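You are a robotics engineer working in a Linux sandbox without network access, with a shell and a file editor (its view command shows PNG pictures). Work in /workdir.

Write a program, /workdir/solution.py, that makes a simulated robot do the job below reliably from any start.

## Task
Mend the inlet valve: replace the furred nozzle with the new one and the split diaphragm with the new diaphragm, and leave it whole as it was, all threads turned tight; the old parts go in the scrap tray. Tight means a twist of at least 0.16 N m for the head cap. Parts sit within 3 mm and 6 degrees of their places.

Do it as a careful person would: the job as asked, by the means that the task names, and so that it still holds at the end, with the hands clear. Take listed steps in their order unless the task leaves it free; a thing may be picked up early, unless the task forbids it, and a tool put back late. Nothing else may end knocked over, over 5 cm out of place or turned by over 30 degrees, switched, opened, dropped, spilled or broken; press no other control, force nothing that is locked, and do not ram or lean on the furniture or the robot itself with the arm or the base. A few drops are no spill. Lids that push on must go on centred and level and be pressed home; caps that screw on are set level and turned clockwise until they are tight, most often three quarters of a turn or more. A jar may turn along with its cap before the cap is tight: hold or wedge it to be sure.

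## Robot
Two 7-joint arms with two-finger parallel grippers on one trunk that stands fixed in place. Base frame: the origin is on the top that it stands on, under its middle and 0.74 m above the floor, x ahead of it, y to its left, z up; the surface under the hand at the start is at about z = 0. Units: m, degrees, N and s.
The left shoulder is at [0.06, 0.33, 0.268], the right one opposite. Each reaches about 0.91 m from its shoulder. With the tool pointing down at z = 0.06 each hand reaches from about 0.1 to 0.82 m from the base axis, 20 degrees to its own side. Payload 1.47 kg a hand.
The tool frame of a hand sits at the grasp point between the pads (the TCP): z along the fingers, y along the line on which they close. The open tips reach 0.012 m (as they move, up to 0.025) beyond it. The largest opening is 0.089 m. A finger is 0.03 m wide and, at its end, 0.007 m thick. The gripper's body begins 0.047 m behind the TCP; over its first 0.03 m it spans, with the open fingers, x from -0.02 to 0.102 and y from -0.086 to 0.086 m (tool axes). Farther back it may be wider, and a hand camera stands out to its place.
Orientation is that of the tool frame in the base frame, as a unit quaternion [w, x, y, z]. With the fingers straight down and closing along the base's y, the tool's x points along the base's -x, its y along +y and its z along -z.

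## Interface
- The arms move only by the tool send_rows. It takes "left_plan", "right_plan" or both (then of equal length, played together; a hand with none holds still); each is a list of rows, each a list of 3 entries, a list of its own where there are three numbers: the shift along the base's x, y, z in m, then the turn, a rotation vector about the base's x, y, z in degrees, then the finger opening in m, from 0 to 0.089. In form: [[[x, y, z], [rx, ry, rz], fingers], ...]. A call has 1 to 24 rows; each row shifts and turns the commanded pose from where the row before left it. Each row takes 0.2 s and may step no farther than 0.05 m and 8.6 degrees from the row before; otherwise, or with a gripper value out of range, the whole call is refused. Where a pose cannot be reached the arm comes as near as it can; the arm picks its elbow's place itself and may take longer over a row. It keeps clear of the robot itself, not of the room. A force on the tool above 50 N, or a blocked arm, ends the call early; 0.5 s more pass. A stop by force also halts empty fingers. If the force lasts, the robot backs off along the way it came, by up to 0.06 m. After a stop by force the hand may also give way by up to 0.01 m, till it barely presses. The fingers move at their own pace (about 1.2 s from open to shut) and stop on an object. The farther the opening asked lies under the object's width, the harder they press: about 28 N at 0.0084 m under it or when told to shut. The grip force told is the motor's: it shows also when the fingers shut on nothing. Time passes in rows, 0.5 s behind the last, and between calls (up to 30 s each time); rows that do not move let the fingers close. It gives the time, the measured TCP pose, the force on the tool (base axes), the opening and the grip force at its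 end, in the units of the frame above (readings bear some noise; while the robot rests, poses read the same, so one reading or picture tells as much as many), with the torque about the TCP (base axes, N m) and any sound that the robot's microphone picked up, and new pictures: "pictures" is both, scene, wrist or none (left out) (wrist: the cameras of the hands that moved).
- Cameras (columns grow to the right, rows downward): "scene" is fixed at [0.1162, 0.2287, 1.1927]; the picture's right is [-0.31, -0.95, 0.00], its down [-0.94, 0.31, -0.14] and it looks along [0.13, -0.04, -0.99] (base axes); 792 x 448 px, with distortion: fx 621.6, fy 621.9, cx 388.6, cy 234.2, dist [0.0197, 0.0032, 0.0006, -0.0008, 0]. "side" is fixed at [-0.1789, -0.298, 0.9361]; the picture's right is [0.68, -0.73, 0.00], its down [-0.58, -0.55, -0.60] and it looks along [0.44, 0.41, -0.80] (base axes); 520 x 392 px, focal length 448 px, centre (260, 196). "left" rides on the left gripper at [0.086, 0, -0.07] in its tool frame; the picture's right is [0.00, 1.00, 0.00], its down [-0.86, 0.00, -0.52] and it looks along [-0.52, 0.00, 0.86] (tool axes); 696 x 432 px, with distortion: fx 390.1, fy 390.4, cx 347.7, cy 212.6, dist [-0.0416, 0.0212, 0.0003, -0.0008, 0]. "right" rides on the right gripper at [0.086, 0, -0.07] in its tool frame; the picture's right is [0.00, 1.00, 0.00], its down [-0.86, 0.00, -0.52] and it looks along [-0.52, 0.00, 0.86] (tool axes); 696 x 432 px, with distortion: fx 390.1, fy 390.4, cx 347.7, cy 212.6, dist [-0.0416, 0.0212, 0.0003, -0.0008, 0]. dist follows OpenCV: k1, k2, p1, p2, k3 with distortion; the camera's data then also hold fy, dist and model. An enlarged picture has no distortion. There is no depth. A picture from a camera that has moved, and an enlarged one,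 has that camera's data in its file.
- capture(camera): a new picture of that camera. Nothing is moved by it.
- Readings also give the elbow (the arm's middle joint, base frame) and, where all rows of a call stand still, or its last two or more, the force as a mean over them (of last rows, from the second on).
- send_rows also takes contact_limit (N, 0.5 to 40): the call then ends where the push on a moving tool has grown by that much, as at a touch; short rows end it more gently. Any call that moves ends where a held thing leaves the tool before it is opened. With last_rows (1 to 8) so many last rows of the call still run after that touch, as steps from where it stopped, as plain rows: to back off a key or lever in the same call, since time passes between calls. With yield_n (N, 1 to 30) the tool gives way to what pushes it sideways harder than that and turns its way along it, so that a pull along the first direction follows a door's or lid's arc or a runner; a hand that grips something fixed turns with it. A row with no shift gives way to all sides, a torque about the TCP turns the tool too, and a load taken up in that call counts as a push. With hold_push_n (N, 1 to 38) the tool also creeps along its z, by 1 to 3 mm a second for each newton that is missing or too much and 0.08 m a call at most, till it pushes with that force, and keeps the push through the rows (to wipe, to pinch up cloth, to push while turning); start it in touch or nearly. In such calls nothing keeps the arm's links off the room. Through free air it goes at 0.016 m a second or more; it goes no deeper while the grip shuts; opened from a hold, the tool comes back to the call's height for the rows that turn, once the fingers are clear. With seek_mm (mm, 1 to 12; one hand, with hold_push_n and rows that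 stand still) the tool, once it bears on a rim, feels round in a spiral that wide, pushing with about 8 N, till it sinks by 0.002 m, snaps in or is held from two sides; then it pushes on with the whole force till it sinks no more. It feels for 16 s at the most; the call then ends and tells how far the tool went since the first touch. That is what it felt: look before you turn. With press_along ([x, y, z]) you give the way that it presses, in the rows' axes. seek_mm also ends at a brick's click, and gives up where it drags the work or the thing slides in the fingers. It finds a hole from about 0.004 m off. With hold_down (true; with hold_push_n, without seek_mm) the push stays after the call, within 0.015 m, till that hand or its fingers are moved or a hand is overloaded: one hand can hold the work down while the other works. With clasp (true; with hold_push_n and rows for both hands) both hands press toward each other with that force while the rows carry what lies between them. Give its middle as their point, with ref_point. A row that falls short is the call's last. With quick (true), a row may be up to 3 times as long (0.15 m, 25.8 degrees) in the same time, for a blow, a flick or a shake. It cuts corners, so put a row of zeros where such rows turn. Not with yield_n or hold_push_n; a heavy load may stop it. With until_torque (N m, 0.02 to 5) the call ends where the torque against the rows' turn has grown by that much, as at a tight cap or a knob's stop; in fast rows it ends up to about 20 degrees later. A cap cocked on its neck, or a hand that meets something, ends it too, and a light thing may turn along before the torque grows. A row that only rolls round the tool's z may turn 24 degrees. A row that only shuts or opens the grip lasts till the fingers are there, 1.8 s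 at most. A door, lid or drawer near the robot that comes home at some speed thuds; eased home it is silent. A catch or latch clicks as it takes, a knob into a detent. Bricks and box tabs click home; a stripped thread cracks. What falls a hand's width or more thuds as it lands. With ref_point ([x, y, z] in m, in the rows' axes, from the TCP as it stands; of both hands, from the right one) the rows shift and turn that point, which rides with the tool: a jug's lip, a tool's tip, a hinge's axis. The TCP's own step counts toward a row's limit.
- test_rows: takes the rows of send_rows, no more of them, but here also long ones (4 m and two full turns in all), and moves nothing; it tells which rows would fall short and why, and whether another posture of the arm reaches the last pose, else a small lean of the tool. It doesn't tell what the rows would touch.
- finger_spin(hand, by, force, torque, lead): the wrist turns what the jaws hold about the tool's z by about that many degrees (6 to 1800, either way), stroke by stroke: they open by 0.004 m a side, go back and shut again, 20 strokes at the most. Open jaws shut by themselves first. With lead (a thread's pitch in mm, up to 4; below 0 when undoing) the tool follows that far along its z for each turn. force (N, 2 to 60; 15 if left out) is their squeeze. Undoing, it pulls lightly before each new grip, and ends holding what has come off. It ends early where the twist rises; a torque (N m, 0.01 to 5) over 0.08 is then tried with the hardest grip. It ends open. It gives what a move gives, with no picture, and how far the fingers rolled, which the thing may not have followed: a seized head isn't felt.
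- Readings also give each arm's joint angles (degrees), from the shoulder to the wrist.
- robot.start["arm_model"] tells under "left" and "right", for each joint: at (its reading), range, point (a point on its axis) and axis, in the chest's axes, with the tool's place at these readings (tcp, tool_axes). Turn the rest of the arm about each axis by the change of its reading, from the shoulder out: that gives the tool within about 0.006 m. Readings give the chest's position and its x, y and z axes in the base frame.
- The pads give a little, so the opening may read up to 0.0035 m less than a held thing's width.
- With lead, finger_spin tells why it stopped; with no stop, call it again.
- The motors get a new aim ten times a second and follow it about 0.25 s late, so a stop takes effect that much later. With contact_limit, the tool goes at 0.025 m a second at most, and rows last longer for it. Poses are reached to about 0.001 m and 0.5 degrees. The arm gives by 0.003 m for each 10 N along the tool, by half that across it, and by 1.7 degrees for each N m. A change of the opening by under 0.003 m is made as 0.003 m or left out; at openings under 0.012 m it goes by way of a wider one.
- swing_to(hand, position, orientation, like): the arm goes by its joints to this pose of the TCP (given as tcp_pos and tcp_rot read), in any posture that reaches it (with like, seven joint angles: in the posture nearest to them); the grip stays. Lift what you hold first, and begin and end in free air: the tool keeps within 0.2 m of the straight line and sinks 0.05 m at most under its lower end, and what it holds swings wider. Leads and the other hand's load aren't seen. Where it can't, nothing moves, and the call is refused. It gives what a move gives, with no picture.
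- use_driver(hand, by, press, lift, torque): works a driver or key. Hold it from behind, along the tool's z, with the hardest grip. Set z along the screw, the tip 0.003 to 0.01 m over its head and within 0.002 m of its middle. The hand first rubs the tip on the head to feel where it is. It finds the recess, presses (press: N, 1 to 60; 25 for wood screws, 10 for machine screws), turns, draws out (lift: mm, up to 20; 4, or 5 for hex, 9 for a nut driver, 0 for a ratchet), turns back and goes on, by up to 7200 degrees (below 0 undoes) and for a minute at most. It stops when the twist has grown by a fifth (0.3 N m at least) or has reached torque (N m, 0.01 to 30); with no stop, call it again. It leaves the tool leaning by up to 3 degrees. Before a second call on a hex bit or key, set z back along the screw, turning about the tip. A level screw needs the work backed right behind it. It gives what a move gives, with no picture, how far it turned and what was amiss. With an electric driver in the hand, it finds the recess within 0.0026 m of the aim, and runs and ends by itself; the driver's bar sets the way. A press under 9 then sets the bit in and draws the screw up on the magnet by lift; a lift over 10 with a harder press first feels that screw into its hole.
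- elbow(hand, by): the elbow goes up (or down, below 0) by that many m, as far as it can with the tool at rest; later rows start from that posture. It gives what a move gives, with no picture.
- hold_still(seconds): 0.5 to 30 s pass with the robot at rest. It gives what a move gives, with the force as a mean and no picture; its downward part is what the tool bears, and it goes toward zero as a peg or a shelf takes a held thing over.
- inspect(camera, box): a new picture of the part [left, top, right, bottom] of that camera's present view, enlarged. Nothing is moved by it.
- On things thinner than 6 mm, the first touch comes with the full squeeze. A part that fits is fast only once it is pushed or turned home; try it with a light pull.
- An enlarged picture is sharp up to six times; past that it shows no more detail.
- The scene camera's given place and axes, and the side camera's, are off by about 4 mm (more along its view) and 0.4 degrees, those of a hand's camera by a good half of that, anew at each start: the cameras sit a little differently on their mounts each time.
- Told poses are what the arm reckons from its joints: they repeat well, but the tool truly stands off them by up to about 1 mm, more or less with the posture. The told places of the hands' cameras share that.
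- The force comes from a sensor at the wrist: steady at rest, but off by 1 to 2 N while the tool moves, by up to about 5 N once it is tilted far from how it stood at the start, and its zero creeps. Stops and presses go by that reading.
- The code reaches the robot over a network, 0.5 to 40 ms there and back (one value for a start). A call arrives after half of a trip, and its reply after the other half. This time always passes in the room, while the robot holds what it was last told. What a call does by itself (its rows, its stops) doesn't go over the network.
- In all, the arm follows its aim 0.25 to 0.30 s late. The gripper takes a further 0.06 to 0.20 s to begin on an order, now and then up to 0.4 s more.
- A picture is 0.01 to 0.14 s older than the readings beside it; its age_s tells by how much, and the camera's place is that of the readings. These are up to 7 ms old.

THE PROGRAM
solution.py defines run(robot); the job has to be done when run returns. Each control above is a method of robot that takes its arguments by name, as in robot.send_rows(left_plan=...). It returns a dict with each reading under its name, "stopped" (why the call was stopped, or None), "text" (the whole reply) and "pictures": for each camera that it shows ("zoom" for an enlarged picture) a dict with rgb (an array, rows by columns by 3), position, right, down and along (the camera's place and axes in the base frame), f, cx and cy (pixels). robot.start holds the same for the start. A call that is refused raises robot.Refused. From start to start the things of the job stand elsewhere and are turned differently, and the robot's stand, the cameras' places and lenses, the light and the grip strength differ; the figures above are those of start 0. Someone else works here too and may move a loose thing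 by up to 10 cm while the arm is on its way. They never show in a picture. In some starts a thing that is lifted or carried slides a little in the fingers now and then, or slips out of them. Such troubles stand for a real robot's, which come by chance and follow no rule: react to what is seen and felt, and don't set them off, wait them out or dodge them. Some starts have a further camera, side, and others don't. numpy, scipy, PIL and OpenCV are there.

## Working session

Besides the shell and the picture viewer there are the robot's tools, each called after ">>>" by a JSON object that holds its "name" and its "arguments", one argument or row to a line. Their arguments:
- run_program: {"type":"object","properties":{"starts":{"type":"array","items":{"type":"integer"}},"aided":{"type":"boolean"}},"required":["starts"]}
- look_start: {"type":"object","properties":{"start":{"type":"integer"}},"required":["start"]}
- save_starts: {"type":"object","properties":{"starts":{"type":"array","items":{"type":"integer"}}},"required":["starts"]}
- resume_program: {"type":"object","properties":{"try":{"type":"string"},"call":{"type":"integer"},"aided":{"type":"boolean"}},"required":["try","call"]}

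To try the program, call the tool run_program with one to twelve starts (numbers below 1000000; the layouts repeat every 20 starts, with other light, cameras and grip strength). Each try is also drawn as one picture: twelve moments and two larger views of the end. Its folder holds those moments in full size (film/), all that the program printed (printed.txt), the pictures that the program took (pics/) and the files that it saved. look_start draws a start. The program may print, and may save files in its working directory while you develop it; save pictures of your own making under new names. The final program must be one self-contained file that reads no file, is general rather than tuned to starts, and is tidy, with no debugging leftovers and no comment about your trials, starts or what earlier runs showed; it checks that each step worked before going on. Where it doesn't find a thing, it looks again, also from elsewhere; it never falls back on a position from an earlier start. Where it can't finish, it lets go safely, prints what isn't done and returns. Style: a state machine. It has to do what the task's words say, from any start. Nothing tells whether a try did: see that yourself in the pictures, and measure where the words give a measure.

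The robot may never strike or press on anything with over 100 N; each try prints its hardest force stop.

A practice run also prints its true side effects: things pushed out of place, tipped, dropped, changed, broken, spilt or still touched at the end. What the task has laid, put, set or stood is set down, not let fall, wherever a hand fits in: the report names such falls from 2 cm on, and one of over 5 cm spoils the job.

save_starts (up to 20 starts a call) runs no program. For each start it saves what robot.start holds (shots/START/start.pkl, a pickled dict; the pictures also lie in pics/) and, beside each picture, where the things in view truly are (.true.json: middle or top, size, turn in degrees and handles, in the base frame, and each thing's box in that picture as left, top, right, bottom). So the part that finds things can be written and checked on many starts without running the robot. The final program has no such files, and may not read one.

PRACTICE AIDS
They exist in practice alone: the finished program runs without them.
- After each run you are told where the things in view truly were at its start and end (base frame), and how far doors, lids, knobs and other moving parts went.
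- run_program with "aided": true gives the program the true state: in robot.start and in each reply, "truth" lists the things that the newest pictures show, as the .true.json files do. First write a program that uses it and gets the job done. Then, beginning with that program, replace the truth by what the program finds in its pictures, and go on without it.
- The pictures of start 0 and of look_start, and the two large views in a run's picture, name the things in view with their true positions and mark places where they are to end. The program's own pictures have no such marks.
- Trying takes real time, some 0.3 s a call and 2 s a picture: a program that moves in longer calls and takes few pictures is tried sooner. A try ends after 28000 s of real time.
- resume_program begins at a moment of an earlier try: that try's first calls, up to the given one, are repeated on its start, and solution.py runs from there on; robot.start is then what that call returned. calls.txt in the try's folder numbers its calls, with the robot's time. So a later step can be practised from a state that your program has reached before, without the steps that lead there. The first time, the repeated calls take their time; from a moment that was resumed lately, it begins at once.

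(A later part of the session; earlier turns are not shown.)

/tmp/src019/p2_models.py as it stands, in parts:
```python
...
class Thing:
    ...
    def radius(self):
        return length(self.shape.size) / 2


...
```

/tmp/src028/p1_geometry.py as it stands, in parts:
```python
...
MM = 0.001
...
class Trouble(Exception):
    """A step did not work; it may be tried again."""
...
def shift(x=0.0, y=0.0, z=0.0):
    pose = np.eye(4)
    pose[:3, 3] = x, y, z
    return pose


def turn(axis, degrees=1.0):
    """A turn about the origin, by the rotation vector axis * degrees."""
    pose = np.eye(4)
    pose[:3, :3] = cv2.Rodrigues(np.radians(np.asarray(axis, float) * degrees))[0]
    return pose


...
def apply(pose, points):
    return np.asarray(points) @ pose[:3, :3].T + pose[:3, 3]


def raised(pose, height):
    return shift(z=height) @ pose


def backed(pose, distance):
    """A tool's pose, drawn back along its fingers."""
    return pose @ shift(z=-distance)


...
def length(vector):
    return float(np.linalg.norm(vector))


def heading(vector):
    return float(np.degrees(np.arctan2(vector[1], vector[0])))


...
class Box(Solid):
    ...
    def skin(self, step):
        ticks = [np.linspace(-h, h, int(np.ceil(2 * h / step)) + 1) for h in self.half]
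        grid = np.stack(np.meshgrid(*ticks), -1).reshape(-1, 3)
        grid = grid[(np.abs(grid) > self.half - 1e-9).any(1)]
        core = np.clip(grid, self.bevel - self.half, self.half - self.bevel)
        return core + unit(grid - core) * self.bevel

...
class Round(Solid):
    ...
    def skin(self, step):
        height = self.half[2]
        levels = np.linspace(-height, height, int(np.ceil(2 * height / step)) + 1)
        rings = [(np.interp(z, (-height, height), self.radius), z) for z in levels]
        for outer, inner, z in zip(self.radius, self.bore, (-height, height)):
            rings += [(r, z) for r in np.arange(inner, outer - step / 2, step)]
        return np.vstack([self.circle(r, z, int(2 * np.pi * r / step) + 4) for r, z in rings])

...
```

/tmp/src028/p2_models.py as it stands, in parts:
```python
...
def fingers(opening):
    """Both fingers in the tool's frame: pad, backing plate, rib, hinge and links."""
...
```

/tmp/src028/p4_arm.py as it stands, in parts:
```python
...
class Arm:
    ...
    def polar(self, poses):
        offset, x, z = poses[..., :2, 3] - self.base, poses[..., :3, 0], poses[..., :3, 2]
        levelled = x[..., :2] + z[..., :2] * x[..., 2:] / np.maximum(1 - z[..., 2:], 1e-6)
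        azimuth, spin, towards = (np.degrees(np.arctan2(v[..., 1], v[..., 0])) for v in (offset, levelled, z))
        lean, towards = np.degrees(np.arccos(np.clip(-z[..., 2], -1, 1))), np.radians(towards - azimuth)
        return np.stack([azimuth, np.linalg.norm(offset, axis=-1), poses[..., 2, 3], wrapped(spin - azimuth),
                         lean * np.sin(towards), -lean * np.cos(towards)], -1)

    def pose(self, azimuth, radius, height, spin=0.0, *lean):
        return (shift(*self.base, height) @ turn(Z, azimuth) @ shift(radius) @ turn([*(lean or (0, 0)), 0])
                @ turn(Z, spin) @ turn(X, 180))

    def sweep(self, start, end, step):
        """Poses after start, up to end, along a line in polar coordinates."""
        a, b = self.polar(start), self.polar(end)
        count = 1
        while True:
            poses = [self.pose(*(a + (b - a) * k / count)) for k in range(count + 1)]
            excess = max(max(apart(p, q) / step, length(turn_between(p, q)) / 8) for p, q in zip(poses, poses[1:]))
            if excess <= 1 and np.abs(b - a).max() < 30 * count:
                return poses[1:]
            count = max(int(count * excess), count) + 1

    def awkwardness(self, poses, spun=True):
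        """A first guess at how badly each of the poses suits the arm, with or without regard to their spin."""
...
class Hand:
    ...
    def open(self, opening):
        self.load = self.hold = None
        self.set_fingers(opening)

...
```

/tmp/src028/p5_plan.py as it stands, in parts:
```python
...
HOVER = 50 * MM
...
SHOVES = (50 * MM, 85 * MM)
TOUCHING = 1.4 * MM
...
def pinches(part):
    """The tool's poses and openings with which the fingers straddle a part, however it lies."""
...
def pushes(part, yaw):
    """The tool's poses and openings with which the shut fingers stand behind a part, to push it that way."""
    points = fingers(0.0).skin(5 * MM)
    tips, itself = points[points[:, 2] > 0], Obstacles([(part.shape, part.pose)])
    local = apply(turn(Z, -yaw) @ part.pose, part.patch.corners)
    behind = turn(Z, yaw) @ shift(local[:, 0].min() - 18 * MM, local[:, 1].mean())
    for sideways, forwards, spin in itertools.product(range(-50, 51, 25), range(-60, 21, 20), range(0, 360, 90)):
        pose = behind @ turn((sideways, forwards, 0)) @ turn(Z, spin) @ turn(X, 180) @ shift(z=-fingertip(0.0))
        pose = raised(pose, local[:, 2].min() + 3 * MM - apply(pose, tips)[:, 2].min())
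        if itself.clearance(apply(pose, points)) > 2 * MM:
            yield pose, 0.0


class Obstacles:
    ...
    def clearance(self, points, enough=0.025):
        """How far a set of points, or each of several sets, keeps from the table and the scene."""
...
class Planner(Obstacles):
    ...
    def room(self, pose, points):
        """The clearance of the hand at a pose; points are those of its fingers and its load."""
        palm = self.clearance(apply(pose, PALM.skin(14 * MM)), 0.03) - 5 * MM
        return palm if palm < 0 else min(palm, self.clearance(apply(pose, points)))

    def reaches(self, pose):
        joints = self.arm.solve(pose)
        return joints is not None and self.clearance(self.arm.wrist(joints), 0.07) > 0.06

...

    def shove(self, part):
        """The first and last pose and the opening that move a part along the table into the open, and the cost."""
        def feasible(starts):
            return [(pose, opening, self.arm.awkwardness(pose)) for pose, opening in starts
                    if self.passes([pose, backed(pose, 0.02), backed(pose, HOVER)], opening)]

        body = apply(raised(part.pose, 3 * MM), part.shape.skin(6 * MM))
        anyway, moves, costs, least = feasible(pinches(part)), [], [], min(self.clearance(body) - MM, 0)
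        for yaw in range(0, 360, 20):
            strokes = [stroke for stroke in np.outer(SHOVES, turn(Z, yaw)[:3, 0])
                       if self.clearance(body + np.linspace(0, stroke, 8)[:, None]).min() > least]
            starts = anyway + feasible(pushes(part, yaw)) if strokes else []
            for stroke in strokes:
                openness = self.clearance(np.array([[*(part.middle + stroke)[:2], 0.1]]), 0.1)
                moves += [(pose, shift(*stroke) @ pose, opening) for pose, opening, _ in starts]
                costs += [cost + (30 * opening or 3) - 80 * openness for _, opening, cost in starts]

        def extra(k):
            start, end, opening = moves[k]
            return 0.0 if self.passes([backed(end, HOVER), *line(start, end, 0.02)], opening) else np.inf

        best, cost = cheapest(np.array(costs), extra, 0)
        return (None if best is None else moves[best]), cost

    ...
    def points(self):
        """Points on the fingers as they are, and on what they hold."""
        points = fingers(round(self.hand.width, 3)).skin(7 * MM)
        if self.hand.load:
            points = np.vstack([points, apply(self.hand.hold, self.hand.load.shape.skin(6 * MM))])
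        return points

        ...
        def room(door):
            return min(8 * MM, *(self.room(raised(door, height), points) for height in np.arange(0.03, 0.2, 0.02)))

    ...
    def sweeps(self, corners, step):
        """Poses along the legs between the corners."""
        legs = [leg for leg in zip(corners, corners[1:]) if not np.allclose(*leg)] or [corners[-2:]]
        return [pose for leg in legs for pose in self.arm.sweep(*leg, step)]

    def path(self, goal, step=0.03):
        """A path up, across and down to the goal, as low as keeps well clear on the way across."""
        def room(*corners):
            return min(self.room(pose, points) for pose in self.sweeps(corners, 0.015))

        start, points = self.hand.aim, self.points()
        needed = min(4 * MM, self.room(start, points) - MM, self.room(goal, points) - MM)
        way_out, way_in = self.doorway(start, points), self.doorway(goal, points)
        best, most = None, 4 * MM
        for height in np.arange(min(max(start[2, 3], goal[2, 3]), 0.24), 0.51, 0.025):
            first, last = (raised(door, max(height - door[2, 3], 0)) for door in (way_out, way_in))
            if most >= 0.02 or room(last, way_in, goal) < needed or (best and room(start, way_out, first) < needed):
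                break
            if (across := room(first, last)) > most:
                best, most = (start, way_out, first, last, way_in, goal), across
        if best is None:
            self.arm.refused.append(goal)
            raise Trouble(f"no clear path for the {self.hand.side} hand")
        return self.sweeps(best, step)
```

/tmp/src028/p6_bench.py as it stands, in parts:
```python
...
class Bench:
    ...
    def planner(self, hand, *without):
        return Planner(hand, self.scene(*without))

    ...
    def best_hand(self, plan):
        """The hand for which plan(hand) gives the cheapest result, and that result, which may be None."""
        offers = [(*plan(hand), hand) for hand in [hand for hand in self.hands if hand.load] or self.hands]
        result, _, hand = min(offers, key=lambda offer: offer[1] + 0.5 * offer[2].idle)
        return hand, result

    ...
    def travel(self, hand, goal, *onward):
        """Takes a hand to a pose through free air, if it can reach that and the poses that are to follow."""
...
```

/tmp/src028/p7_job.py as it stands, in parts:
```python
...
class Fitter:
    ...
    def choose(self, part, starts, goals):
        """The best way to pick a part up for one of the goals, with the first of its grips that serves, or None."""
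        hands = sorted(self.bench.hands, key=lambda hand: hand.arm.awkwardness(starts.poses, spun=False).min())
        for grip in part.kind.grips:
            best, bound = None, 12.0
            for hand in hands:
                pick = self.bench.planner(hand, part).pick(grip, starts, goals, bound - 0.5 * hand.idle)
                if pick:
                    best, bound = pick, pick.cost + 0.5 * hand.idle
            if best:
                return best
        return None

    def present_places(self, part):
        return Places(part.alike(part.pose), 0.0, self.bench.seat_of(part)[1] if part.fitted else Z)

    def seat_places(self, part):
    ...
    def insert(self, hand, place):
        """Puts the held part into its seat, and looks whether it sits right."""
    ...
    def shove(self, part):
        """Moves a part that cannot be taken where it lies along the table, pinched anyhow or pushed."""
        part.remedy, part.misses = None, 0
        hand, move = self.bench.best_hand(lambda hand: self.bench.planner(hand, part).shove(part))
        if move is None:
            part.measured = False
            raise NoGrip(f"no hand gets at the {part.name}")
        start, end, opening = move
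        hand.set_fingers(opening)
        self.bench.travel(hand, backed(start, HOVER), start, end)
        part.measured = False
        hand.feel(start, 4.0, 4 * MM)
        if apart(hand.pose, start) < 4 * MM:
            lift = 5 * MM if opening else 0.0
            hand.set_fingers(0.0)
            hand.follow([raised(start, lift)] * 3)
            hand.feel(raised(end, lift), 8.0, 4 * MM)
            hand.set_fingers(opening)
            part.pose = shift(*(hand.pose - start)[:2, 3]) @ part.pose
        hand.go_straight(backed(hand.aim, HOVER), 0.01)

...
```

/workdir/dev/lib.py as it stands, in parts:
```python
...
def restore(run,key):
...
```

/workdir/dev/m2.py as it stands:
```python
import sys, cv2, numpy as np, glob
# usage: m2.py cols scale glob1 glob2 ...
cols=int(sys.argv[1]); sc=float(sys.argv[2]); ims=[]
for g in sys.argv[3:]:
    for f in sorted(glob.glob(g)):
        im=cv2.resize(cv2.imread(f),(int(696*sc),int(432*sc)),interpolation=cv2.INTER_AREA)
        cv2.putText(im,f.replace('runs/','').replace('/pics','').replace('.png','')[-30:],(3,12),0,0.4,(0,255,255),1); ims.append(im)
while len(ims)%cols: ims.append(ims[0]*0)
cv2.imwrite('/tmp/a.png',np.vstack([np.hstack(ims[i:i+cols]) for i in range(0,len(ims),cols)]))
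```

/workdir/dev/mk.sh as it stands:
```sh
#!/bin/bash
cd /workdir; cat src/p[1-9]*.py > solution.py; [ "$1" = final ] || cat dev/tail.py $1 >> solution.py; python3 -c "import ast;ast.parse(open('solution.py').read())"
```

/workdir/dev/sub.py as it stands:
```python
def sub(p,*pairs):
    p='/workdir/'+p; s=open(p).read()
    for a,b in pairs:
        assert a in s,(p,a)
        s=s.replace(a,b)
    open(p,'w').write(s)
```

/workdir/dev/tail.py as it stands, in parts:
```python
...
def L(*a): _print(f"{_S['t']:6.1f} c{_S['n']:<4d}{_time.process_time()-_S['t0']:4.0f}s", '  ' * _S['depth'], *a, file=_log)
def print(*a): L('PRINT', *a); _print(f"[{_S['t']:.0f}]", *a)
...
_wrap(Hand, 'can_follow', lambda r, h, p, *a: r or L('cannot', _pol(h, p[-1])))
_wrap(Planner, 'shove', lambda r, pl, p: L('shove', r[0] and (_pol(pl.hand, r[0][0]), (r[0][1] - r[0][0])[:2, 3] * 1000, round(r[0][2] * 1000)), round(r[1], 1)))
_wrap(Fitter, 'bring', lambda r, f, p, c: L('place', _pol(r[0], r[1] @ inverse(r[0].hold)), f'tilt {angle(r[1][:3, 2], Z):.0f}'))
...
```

View /tmp/a.png

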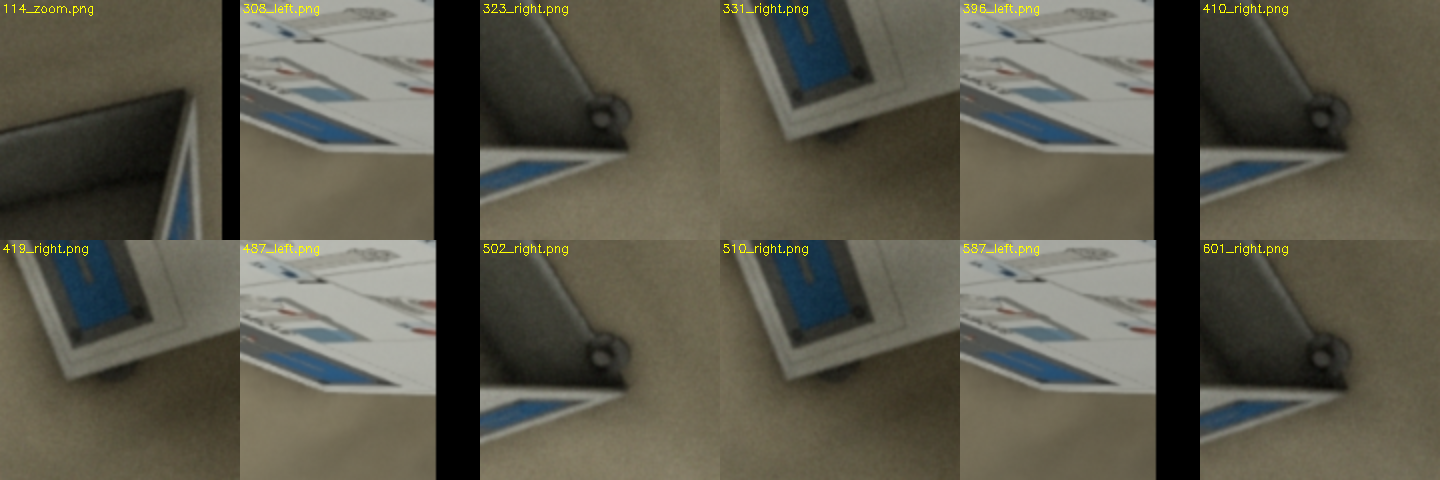

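```bash
cd /workdir; python3 - <<'E'
import sys; sys.path.insert(0,'dev')
from sub import sub
sub('src/p5_plan.py',('range(-60, 21, 20)','range(-60, 61, 20)'),
('''    def shove(self, part):
''','''    def shove(self, part, extent):
'''),
('''        body = apply(raised(part.pose, 3 * MM), part.shape.skin(6 * MM))
        anyway, moves, costs, least = feasible(pinches(part)), [], [], min(self.clearance(body) - MM, 0)
        for yaw in range(0, 360, 20):
            strokes = [stroke for stroke in np.outer(SHOVES, turn(Z, yaw)[:3, 0])
                       if self.clearance(body + np.linspace(0, stroke, 8)[:, None]).min() > least]
''','''        def free(stroke):
            on_table = (np.abs((part.middle + stroke)[:2] - extent.mean(0)) < np.ptp(extent, axis=0) / 2 - 0.04).all()
            return on_table and self.clearance(body + np.linspace(0, stroke, 8)[:, None]).min() > least

        body = apply(raised(part.pose, 3 * MM), part.shape.skin(6 * MM))
        anyway, moves, costs, least = feasible(pinches(part)), [], [], min(self.clearance(body) - MM, 0)
        for yaw in range(0, 360, 20):
            strokes = list(filter(free, np.outer(SHOVES, turn(Z, yaw)[:3, 0])))
'''),
('''        """A path up, across and down to the goal, as low as keeps well clear on the way across."""''',
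'''        """A path up, across and down to the goal: as low as keeps well clear, with the arm drawn in if need be."""'''),
('''        for height in np.arange(min(max(start[2, 3], goal[2, 3]), 0.24), 0.51, 0.025):
            first, last = (raised(door, max(height - door[2, 3], 0)) for door in (way_out, way_in))
            if most >= 0.02 or room(last, way_in, goal) < needed or (best and room(start, way_out, first) < needed):
                break
            if (across := room(first, last)) > most:
                best, most = (start, way_out, first, last, way_in, goal), across
''','''        for radius in (np.inf, 0.4, 0.21):
            for height in np.arange(min(max(start[2, 3], goal[2, 3]), 0.24), 0.51, 0.025):
                first, last = (raised(door, max(height - door[2, 3], 0)) for door in (way_out, way_in))
                if most >= 0.02 or room(last, way_in, goal) < needed or (best and room(start, way_out, first) < needed):
                    break
                across = (first, self.arm.drawn_in(first, radius), self.arm.drawn_in(last, radius), last)
                if (clear := room(*across)) > most:
                    best, most = (start, way_out, *across, way_in, goal), clear
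            if best:
                break
'''))
sub('src/p4_arm.py',('''    def sweep(self, start, end, step):
''','''    def drawn_in(self, pose, radius):
        """The pose, brought towards the shoulder as far as it lies beyond the radius."""
        offset = pose[:2, 3] - self.base
        return shift(*offset * (min(radius / length(offset), 1) - 1)) @ pose

    def sweep(self, start, end, step):
'''))
sub('src/p7_job.py',('''        part.remedy, part.misses = None, 0
        hand, move = self.bench.best_hand(lambda hand: self.bench.planner(hand, part).shove(part))
''','''        bench, part.remedy, part.misses = self.bench, None, 0
        hand, move = bench.best_hand(lambda hand: bench.planner(hand, part).shove(part, bench.extent))
'''),('''        self.bench.travel(hand, backed(start, HOVER), start, end)''','''        bench.travel(hand, backed(start, HOVER), start, end)'''))
sub('dev/tail.py',("lambda r, pl, p: L('shove'","lambda r, pl, p, e: L('shove'"))
sub('src/p5_plan.py',('''            if best:
                break
        if best is None:
            self.arm.refused.append(goal)
            raise Trouble(f"no clear path for the {self.hand.side} hand")
        return self.sweeps(best, step)
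''','''            if best:
                return self.sweeps(best, step)
        self.arm.refused.append(goal)
        raise Trouble(f"no clear path for the {self.hand.side} hand")
'''))
E
python3 dev/t41.py 028_start93 "SCRAP furred nozzle" | tail -1; python3 dev/t41.py 028_start90 "FIND pivot pin" | tail -1
cat > dev/t48.py <<'E'
exec(open('/workdir/dev/lib.py').read())
def pol(h,pose): return f"{h.side} p={pose[:3, 3] * 1000} a={h.arm.polar(pose)[[0, 3, 4, 5]].round()}"
for run,key,nm in (('028_start81','SHOVE split diaphragm','old_diaphragm'),('028_start90',540,'pin'),('028_start90','SHOVE pivot pin','pin')):
    job=restore(run,key); b=job.bench; p=getattr(b,nm); print(run,p.middle*1000,b.extent.ravel())
    for h in b.hands:
        t=time.time(); m,c=b.planner(h,p).shove(p,b.extent); print(m and (pol(h,m[0]),(m[1]-m[0])[:2,3]*1000,m[2]),c,time.time()-t)
E
python3 dev/t48.py; awk 'length>120' src/*.py; dev/lg.sh 028_start90 "DROP pivot" 8 200
```

```text
46
no clear path for the left hand
028_start81 [ 262.52 -269.69    6.5 ] [-0.05 -0.7   0.73  0.61]
None inf 1.241807460784912
None inf 1.0003018379211426
028_start90 [-11.02 174.37   6.4 ] [-0.05 -0.65  0.77  0.75]
None inf 2.422126531600952
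('left p=[ -5.05 173.62  32.56] a=[-113.  -52.   24.   18.]', array([ 46.98, -17.1 ]), np.float64(0.03362227031831471)) -2.4815472389040476 3.814267158508301
028_start90 [-61.6  188.78   6.4 ] [-0.05 -0.65  0.77  0.75]
None inf 3.5428426265716553
('left p=[-56.87 187.27  32.49] a=[-129.  -51.   23.   19.]', array([ 79.87, -29.07]), np.float64(0.02191442724187661)) -1.9580553869927346 2.8893625736236572
 133.7 c59 55s DROP pivot pin at [289.4 115.2 202. ] row 1/18
 134.6 c60 55s SOUND heard thud
 137.3 c62 55s last fit #51 sup 0.85 share 0.65 moved [ 0.2 -0.8 0 0. 0 0. ]
 137.3 c62 55s PRINT Could not put the pivot pin aside: the pivot pin slipped out of the fingers.
 137.3 c62 55s == FIND pivot pin
 140.7 c66 56s seated pivot pin False #52 sup 0.13 merit 0.00 host 0.81/0.72 off [ 1.3 -1.7] [ 0.4 -0.5] err [337.3 -60.8 170. ] tilt 90/90 yaw -0.3|-0/-102.0
 140.7 c66 56s examine pivot pin [307.8 133.9 226.5]
 147.5 c74 58s examined pivot pin False #54.. [18 fits, best 0.00] err [318.8 -41.1 219.5] tilt 90/90 yaw -13.5|-5/-102.0
```

```bash
cd /workdir; cat > dev/t47.py <<'E'
exec(open('/workdir/dev/lib.py').read())
def pol(h,pose): return f"{h.side} p={pose[:3, 3] * 1000} a={h.arm.polar(pose)[[0, 3, 4, 5]].round()}"
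job=restore('028_start81','SHOVE split diaphragm'); b=job.bench; p=b.old_diaphragm
h=b.hands[0]; pl=b.planner(h,p)
body = apply(raised(p.pose, 3 * MM), p.shape.skin(6 * MM)); print(pl.clearance(body), heading(b.tray.pose[:3,0]))
for yaw in range(0,360,20):
    c=Counter()
    for pose,o in pushes(p,yaw):
        poses=[pose,backed(pose,.02),backed(pose,HOVER)]
        pts=fingers(0.0).skin(5*MM)
        c[int(np.isfinite(h.arm.awkwardness(np.array(poses))).all() and all(map(pl.reaches,poses))),int(all(pl.room(q,pts)>TOUCHING for q in poses))]+=1
    print(yaw,[round(pl.clearance(body+np.linspace(0,s*turn(Z,yaw)[:3,0],8)[:,None]).min()*1000,1) for s in SHOVES],sorted(c.items()))
E
python3 dev/t47.py; python3 dev/m2.py 1 1 "runs/028_start81/film/11*"
```

```text
0.0029999999999999194 71.60739969812887
0 [np.float64(3.0), np.float64(3.0)] [((0, 0), 60), ((1, 0), 32)]
20 [np.float64(-3.0), np.float64(-3.0)] [((0, 0), 62), ((1, 0), 30)]
40 [np.float64(-3.0), np.float64(-3.0)] [((0, 0), 60), ((1, 0), 32)]
60 [np.float64(-3.0), np.float64(-3.0)] [((0, 0), 50), ((1, 0), 42)]
80 [np.float64(-3.0), np.float64(-7.6)] [((0, 0), 55), ((1, 0), 35)]
100 [np.float64(-3.0), np.float64(-3.0)] [((0, 0), 59), ((1, 0), 31)]
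120 [np.float64(-3.0), np.float64(-3.0)] [((0, 0), 62), ((1, 0), 30)]
140 [np.float64(-3.0), np.float64(-3.0)] [((0, 0), 45), ((1, 0), 43), ((1, 1), 4)]
160 [np.float64(0.5), np.float64(1.0)] [((0, 0), 42), ((0, 1), 3), ((1, 0), 41), ((1, 1), 6)]
180 [np.float64(-1.4), np.float64(-1.4)] [((0, 0), 51), ((0, 1), 3), ((1, 0), 29), ((1, 1), 9)]
200 [np.float64(-1.4), np.float64(-1.5)] [((0, 0), 48), ((0, 1), 7), ((1, 0), 34), ((1, 1), 3)]
220 [np.float64(-1.5), np.float64(-1.5)] [((0, 0), 56), ((0, 1), 3), ((1, 0), 32), ((1, 1), 1)]
240 [np.float64(-1.3), np.float64(-1.3)] [((0, 0), 47), ((0, 1), 1), ((1, 0), 42), ((1, 1), 2)]
260 [np.float64(-1.4), np.float64(-1.5)] [((0, 0), 51), ((1, 0), 38), ((1, 1), 1)]
280 [np.float64(-1.5), np.float64(-1.4)] [((0, 0), 57), ((1, 0), 33)]
300 [np.float64(-1.3), np.float64(-1.4)] [((0, 0), 62), ((0, 1), 3), ((1, 0), 27)]
320 [np.float64(-1.1), np.float64(-1.2)] [((0, 0), 56), ((1, 0), 35), ((1, 1), 1)]
340 [np.float64(3.0), np.float64(3.0)] [((0, 0), 44), ((0, 1), 5), ((1, 0), 42), ((1, 1), 1)]
```

View /tmp/a.png

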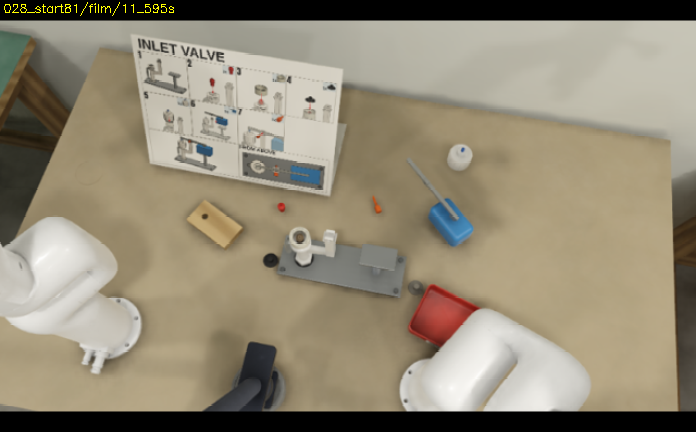

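```bash
cd /workdir; cat src/p1_geometry.py; sed -n '/def shove/,/def outlook/p;/def doorway/,$p' src/p5_plan.py
```

```text
"""Mend the inlet valve: strip it, scrap the old nozzle and diaphragm, and build it up with the new ones.

The hand cameras are calibrated on the fingers. Every thing is found by its colour and then measured by
fitting the edges of its shape. Grips and paths are chosen for clearance. A state machine runs the steps,
checks each one and repeats it where it did not work.
"""
import copy
import itertools
from collections import Counter
from contextlib import contextmanager, suppress
from enum import Enum
from functools import cached_property, lru_cache
from typing import NamedTuple

import cv2
import numpy as np
from scipy import ndimage
from scipy.spatial.transform import Rotation

MM = 0.001
X, Y, Z = np.eye(3)


class Trouble(Exception):
    """A step did not work; it may be tried again."""


class Unseen(Trouble):
    """A look did not show what it was meant to."""


class NoGrip(Trouble):
    """No grip takes a part from where it is to where it has to go."""


class Misfit(Trouble):
    """A part did not go home, which may be the fault of the part before it."""


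# ---------------------------------------------------------------------------------------------- poses

def shift(x=0.0, y=0.0, z=0.0):
    pose = np.eye(4)
    pose[:3, 3] = x, y, z
    return pose


def turn(axis, degrees=1.0):
    """A turn about the origin, by the rotation vector axis * degrees."""
    pose = np.eye(4)
    pose[:3, :3] = cv2.Rodrigues(np.radians(np.asarray(axis, float) * degrees))[0]
    return pose


def inverse(pose):
    return np.linalg.inv(pose)


def apply(pose, points):
    return np.asarray(points) @ pose[:3, :3].T + pose[:3, 3]


def raised(pose, height):
    return shift(z=height) @ pose


def backed(pose, distance):
    """A tool's pose, drawn back along its fingers."""
    return pose @ shift(z=-distance)


def unit(vectors):
    vectors = np.asarray(vectors, float)
    return vectors / np.maximum(np.linalg.norm(vectors, axis=-1, keepdims=True), 1e-12)


def length(vector):
    return float(np.linalg.norm(vector))


def heading(vector):
    return float(np.degrees(np.arctan2(vector[1], vector[0])))


def wrapped(degrees):
    return (degrees + 180.0) % 360.0 - 180.0


def angle(a, b):
    return float(np.degrees(np.arccos(np.clip(unit(a) @ unit(b), -1.0, 1.0))))


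def turn_between(start, end):
    """The rotation vector, in degrees and base axes, from one pose to another."""
    return Rotation.from_matrix(end[:3, :3] @ start[:3, :3].T).as_rotvec(degrees=True)


def aligning(a, b):
    """The shortest turn that takes direction a to direction b."""
    axis = np.cross(a, b)
    if length(axis) < 1e-9:
        axis = np.cross(a, X if abs(a[0]) < 0.9 else Y)
    return turn(unit(axis), angle(a, b))


def placed(position, rotation):
    pose = rotation.copy()
    pose[:3, 3] = position
    return pose


def stepped(pose, step, spin):
    """The pose after a shift and a turn about its own origin, both in base axes."""
    return placed(pose[:3, 3] + step, turn(spin) @ pose)


def apart(a, b):
    return length(a[:3, 3] - b[:3, 3])


def line(start, end, step, degrees=8.0):
    """Evenly spaced poses after start, up to end."""
    way, spin = end[:3, 3] - start[:3, 3], turn_between(start, end)
    count = int(max(length(way) / step, length(spin) / degrees)) + 1
    return [stepped(start, way * k / count, spin * k / count) for k in range(1, count + 1)]


# --------------------------------------------------------------------------------------------- solids

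class Solid:
    """A simple solid, centred in its own frame. Its sizes are given in mm and kept in m."""

    def __init__(self, middle, half, frame, drawn):
        self.half = np.abs(half) * MM
        self.frame = (np.eye(4) if frame is None else frame) @ shift(*(np.asarray(middle) * MM))
        self.drawn = drawn

    def hides(self, points, eye):
        """Which of the points lie behind this solid, seen from the eye."""
        ray = eye - points
        ray[np.abs(ray) < 1e-9] = 1e-9
        a, b = (-self.half - points) / ray, (self.half - points) / ray
        enter = np.maximum(np.minimum(a, b).max(1), 0.0)
        leave = np.minimum(np.maximum(a, b).min(1), 1.0)
        hidden = leave > enter
        if hidden.any():
            along = enter[hidden, None] + (leave - enter)[hidden, None] * np.linspace(0.03, 0.97, 14)
            probes = points[hidden, None] + along[..., None] * ray[hidden, None]
            hidden[hidden] = (self.distance(probes) < -0.12 * MM).any(1)
        return hidden


class Box(Solid):
    """A box between the given limits, rounded by bevel. drawn names the axes along which it shows edges."""

    def __init__(self, x, y, z, bevel=0.0, frame=None, drawn="x y z"):
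        limits = np.array([x, y, z], float)
        super().__init__(limits.mean(1), (limits[:, 1] - limits[:, 0]) / 2, frame, drawn)
        self.bevel = bevel * MM

    def distance(self, points):
        out = np.abs(points) - (self.half - self.bevel)
        return np.linalg.norm(np.maximum(out, 0.0), axis=-1) + np.minimum(out.max(-1), 0.0) - self.bevel

    def hull(self):
        signs = np.array(list(itertools.product((-1, 1), repeat=3)))
        if not self.bevel:
            return signs * self.half
        return np.vstack([signs * (self.half - self.bevel * (1 - axis)) for axis in np.eye(3)])

    def skin(self, step):
        ticks = [np.linspace(-h, h, int(np.ceil(2 * h / step)) + 1) for h in self.half]
        grid = np.stack(np.meshgrid(*ticks), -1).reshape(-1, 3)
        grid = grid[(np.abs(grid) > self.half - 1e-9).any(1)]
        core = np.clip(grid, self.bevel - self.half, self.half - self.bevel)
        return core + unit(grid - core) * self.bevel

    def edges(self, eye, step):
        """Points and tangents of the lines that may show as edges from the eye."""
        core = self.half - self.bevel
        for k, signs in itertools.product(range(3), itertools.product((-1, 1), repeat=2)):
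            across = [(k + 1) % 3, (k + 2) % 3]
            facing = np.array(signs) * eye[across] > self.half[across]
            if "xyz"[k] not in self.drawn or not facing.any() or (facing.all() and self.bevel > 1.2 * MM):
                continue
            corner, outward = np.zeros(3), np.zeros(3)
            corner[across], outward[across] = signs * core[across], signs
            normal = unit(outward if facing.all() else np.cross(np.eye(3)[k], eye - corner))
            along = np.linspace(-0.9, 0.9, int(2 * core[k] / step) + 2) * core[k]
            points = corner + normal * np.sign(normal @ outward) * self.bevel + np.outer(along, np.eye(3)[k])
            yield points, np.tile(np.eye(3)[k], (len(points), 1))


class Round(Solid):
    """A cylinder, cone or tube about z. Radius and bore are numbers, or pairs for its foot and its top."""

    def __init__(self, radius, z, bore=0.0, at=(0, 0), frame=None, drawn="foot side top"):
        self.radius, self.bore = np.broadcast_to(radius, 2) * MM, np.broadcast_to(bore, 2) * MM
        widest = np.max(radius)
        super().__init__([*at, np.mean(z)], [widest, widest, (z[1] - z[0]) / 2], frame, drawn)

    def distance(self, points):
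        reach, z = np.hypot(points[..., 0], points[..., 1]), points[..., 2]
        ends = (-self.half[2], self.half[2])
        side = reach - np.interp(z, ends, self.radius)
        if self.bore.any():
            side = np.maximum(side, np.interp(z, ends, self.bore) - reach)
        end = np.abs(z) - self.half[2]
        return np.hypot(np.maximum(side, 0.0), np.maximum(end, 0.0)) + np.minimum(np.maximum(side, end), 0.0)

    @staticmethod
    def circle(radius, z, count):
        a = np.arange(count) * 2 * np.pi / count
        return np.stack([radius * np.cos(a), radius * np.sin(a), np.full(count, z)], 1)

    def hull(self):
        return np.vstack([self.circle(r, s * self.half[2], 20) for r, s in zip(self.radius, (-1, 1))])

    def skin(self, step):
        height = self.half[2]
        levels = np.linspace(-height, height, int(np.ceil(2 * height / step)) + 1)
        rings = [(np.interp(z, (-height, height), self.radius), z) for z in levels]
        for outer, inner, z in zip(self.radius, self.bore, (-height, height)):
            rings += [(r, z) for r in np.arange(inner, outer - step / 2, step)]
        return np.vstack([self.circle(r, z, int(2 * np.pi * r / step) + 4) for r, z in rings])

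    def edges(self, eye, step):
        """Points and tangents of the rims, and of the two lines where the side turns away from the eye."""
        height = self.half[2]
        for outer, inner, z, end in zip(self.radius, self.bore, (-height, height), ("foot", "top")):
            for radius in (outer, inner):
                if end in self.drawn and radius > 0:
                    points = self.circle(radius, z, int(2 * np.pi * radius / step) + 8)
                    yield points, unit(np.cross(Z, points))
        seen = self.radius.mean() + (self.radius[1] - self.radius[0]) * eye[2] / (2 * height)
        if "side" in self.drawn and abs(seen) < np.hypot(*eye[:2]) and height > step / 2:
            for side in (-1, 1):
                a = np.arctan2(eye[1], eye[0]) + side * np.arccos(seen / np.hypot(*eye[:2]))
                foot, top = (np.array([r * np.cos(a), r * np.sin(a), z])
                             for r, z in zip(self.radius, (-height, height)))
                points = foot + np.outer(np.linspace(0.1, 0.9, int(2 * height / step) + 1), top - foot)
                yield points, np.tile(unit(top - foot), (len(points), 1))


class Shape:
    """A rigid thing made of solids. A scene is a list of (shape, pose) pairs."""

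    def __init__(self, *solids):
        self.solids = solids
        self.hulls = [apply(solid.frame, solid.hull()) for solid in solids]
        self.corners = np.vstack(self.hulls)
        self.low, self.high = self.corners.min(0), self.corners.max(0)
        self.middle, self.size = (self.low + self.high) / 2, self.high - self.low
        self._skins = {}

    def at(self, pose):
        """Its solids, moved by the pose."""
        solids = [copy.copy(solid) for solid in self.solids]
        for solid in solids:
            solid.frame = pose @ solid.frame
        return solids

    def skin(self, step):
        """Points all over the surface."""
        if step not in self._skins:
            self._skins[step] = np.vstack([apply(solid.frame, solid.skin(step)) for solid in self.solids])
        return self._skins[step]

    def edges(self, eye, step):
        points, tangents = [np.empty((0, 3))], [np.empty((0, 3))]
        for solid in self.solids:
            for line, along in solid.edges(apply(inverse(solid.frame), eye), step):
                points.append(apply(solid.frame, line))
                tangents.append(along @ solid.frame[:3, :3].T)
        return np.vstack(points), np.vstack(tangents)


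def hidden(points, eye, scene):
    """Which of the points something in the scene hides from the eye."""
    result = np.zeros(len(points), bool)
    for shape, pose in scene:
        for solid in shape.solids:
            back = inverse(pose @ solid.frame)
            result |= solid.hides(apply(back, points), apply(back, eye))
    return result

    def shove(self, part, extent):
        """The first and last pose and the opening that move a part along the table into the open, and the cost."""
        def feasible(starts):
            return [(pose, opening, self.arm.awkwardness(pose)) for pose, opening in starts
                    if self.passes([pose, backed(pose, 0.02), backed(pose, HOVER)], opening)]

        def free(stroke):
            on_table = (np.abs((part.middle + stroke)[:2] - extent.mean(0)) < np.ptp(extent, axis=0) / 2 - 0.04).all()
            return on_table and self.clearance(body + np.linspace(0, stroke, 8)[:, None]).min() > least

        body = apply(raised(part.pose, 3 * MM), part.shape.skin(6 * MM))
        anyway, moves, costs, least = feasible(pinches(part)), [], [], min(self.clearance(body) - MM, 0)
        for yaw in range(0, 360, 20):
            strokes = list(filter(free, np.outer(SHOVES, turn(Z, yaw)[:3, 0])))
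            starts = anyway + feasible(pushes(part, yaw)) if strokes else []
            for stroke in strokes:
                openness = self.clearance(np.array([[*(part.middle + stroke)[:2], 0.1]]), 0.1)
                moves += [(pose, shift(*stroke) @ pose, opening) for pose, opening, _ in starts]
                costs += [cost + (30 * opening or 3) - 80 * openness for _, opening, cost in starts]

        def extra(k):
            start, end, opening = moves[k]
            return 0.0 if self.passes([backed(end, HOVER), *line(start, end, 0.02)], opening) else np.inf

        best, cost = cheapest(np.array(costs), extra, 0)
        return (None if best is None else moves[best]), cost

    def outlook(self, point, radius, earlier, hiders):
    def doorway(self, pose, points):
        """The pose, or one behind or beside it where that gives the hand a clearer way up."""
        def room(door):
            return min(8 * MM, *(self.room(raised(door, height), points) for height in np.arange(0.03, 0.2, 0.02)))

        if room(pose) > 4 * MM:
            return pose
        needed = min(4 * MM, self.room(pose, points) - MM)
        doors = [*(backed(pose, back) for back in (0, 0.04, 0.08, 0.12)),
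                 *(shift(*point) @ pose for point in Round.circle(0.03, 0.015, 8))]
        return max((door for door in doors if all(self.room(on, points) > needed for on in line(pose, door, 0.01))),
                   key=room)

    def sweeps(self, corners, step):
        """Poses along the legs between the corners."""
        legs = [leg for leg in zip(corners, corners[1:]) if not np.allclose(*leg)] or [corners[-2:]]
        return [pose for leg in legs for pose in self.arm.sweep(*leg, step)]

    def path(self, goal, step=0.03):
        """A path up, across and down to the goal: as low as keeps well clear, with the arm drawn in if need be."""
        def room(*corners):
            return min(self.room(pose, points) for pose in self.sweeps(corners, 0.015))

        start, points = self.hand.aim, self.points()
        needed = min(4 * MM, self.room(start, points) - MM, self.room(goal, points) - MM)
        way_out, way_in = self.doorway(start, points), self.doorway(goal, points)
        best, most = None, 4 * MM
        for radius in (np.inf, 0.4, 0.21):
            for height in np.arange(min(max(start[2, 3], goal[2, 3]), 0.24), 0.51, 0.025):
                first, last = (raised(door, max(height - door[2, 3], 0)) for door in (way_out, way_in))
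                if most >= 0.02 or room(last, way_in, goal) < needed or (best and room(start, way_out, first) < needed):
                    break
                across = (first, self.arm.drawn_in(first, radius), self.arm.drawn_in(last, radius), last)
                if (clear := room(*across)) > most:
                    best, most = (start, way_out, *across, way_in, goal), clear
            if best:
                return self.sweeps(best, step)
        self.arm.refused.append(goal)
        raise Trouble(f"no clear path for the {self.hand.side} hand")
```

```bash
cd /workdir; cat > dev/t49.py <<'E'
exec(open('/workdir/dev/lib.py').read())
def pol(h,pose): return f"{h.side} p={(pose[:3, 3] * 1000).round()} a={h.arm.polar(pose)[[0, 3, 4, 5]].round()}"
rng=np.random.default_rng(int(sys.argv[1]))
for run in sys.argv[2:]:
    job=restore(run,'PUT_ASIDE head cap'); b=job.bench; n=bad=0; t=time.time()
    while n<90:
        h=b.hands[rng.integers(2)]; h.width=0.04
        pose=shift(rng.uniform(-.03,.7),rng.uniform(-.6,.7),0.035)@turn([*rng.normal(0,18,2),0])@turn(Z,rng.uniform(0,360))@turn(X,180)
        pl=b.planner(h); pts=pl.points()
        if h.arm.awkwardness(pose)>5: continue
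        if not all(pl.room(q,pts)>TOUCHING and pl.reaches(q) for q in (pose,backed(pose,HOVER))): continue
        h.aim=backed(pose,HOVER); n+=1
        try: pl.path(h.home)
        except Trouble: bad+=1; print('  ',pol(h,h.aim),round(float(h.arm.awkwardness(pose)),1),flush=True); h.arm.refused.clear()
    print(run,bad,n,round(time.time()-t),b.wall.pose[0,3],flush=True)
E
(python3 dev/t49.py 1 028_start93 028_start90 028_start72 > /tmp/o1 &  python3 dev/t49.py 2 025_start88 028_start69 028_start82 > /tmp/o2; wait); cat /tmp/o1 /tmp/o2
```

```text
028_start93 0 90 14 0.6820000000000006
028_start90 0 90 9 0.7660000000000007
028_start72 0 90 7 0.7720000000000007
025_start88 0 90 11 0.6430000000000006
028_start69 0 90 14 0.6820000000000006
028_start82 0 90 15 0.7360000000000007
```

```bash
cd /workdir; cat dev/mk.sh; dev/mk.sh final; wc solution.py; awk 'length>120' solution.py | wc -l; grep -n "open(\|pickle\|truth\|imwrite\|\.save(" solution.py | head -20; python3 -c "import ast;ast.parse(open('/workdir/solution.py').read())"; diff <(cat /tmp/final_022.py) solution.py | wc -l
```

```text
#!/bin/bash
cd /workdir; cat src/p[1-9]*.py > solution.py; [ "$1" = final ] || cat dev/tail.py $1 >> solution.py; python3 -c "import ast;ast.parse(open('solution.py').read())"
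  2192  13138 109279 solution.py
0
1015:    def open(self, opening):
1022:            self.open(part.grip.opening)
1844:        hand.open(part.grip.opening)
1954:            hand.open(cap.grip.opening)
1974:        hand.open(cap.grip.opening)
289
```

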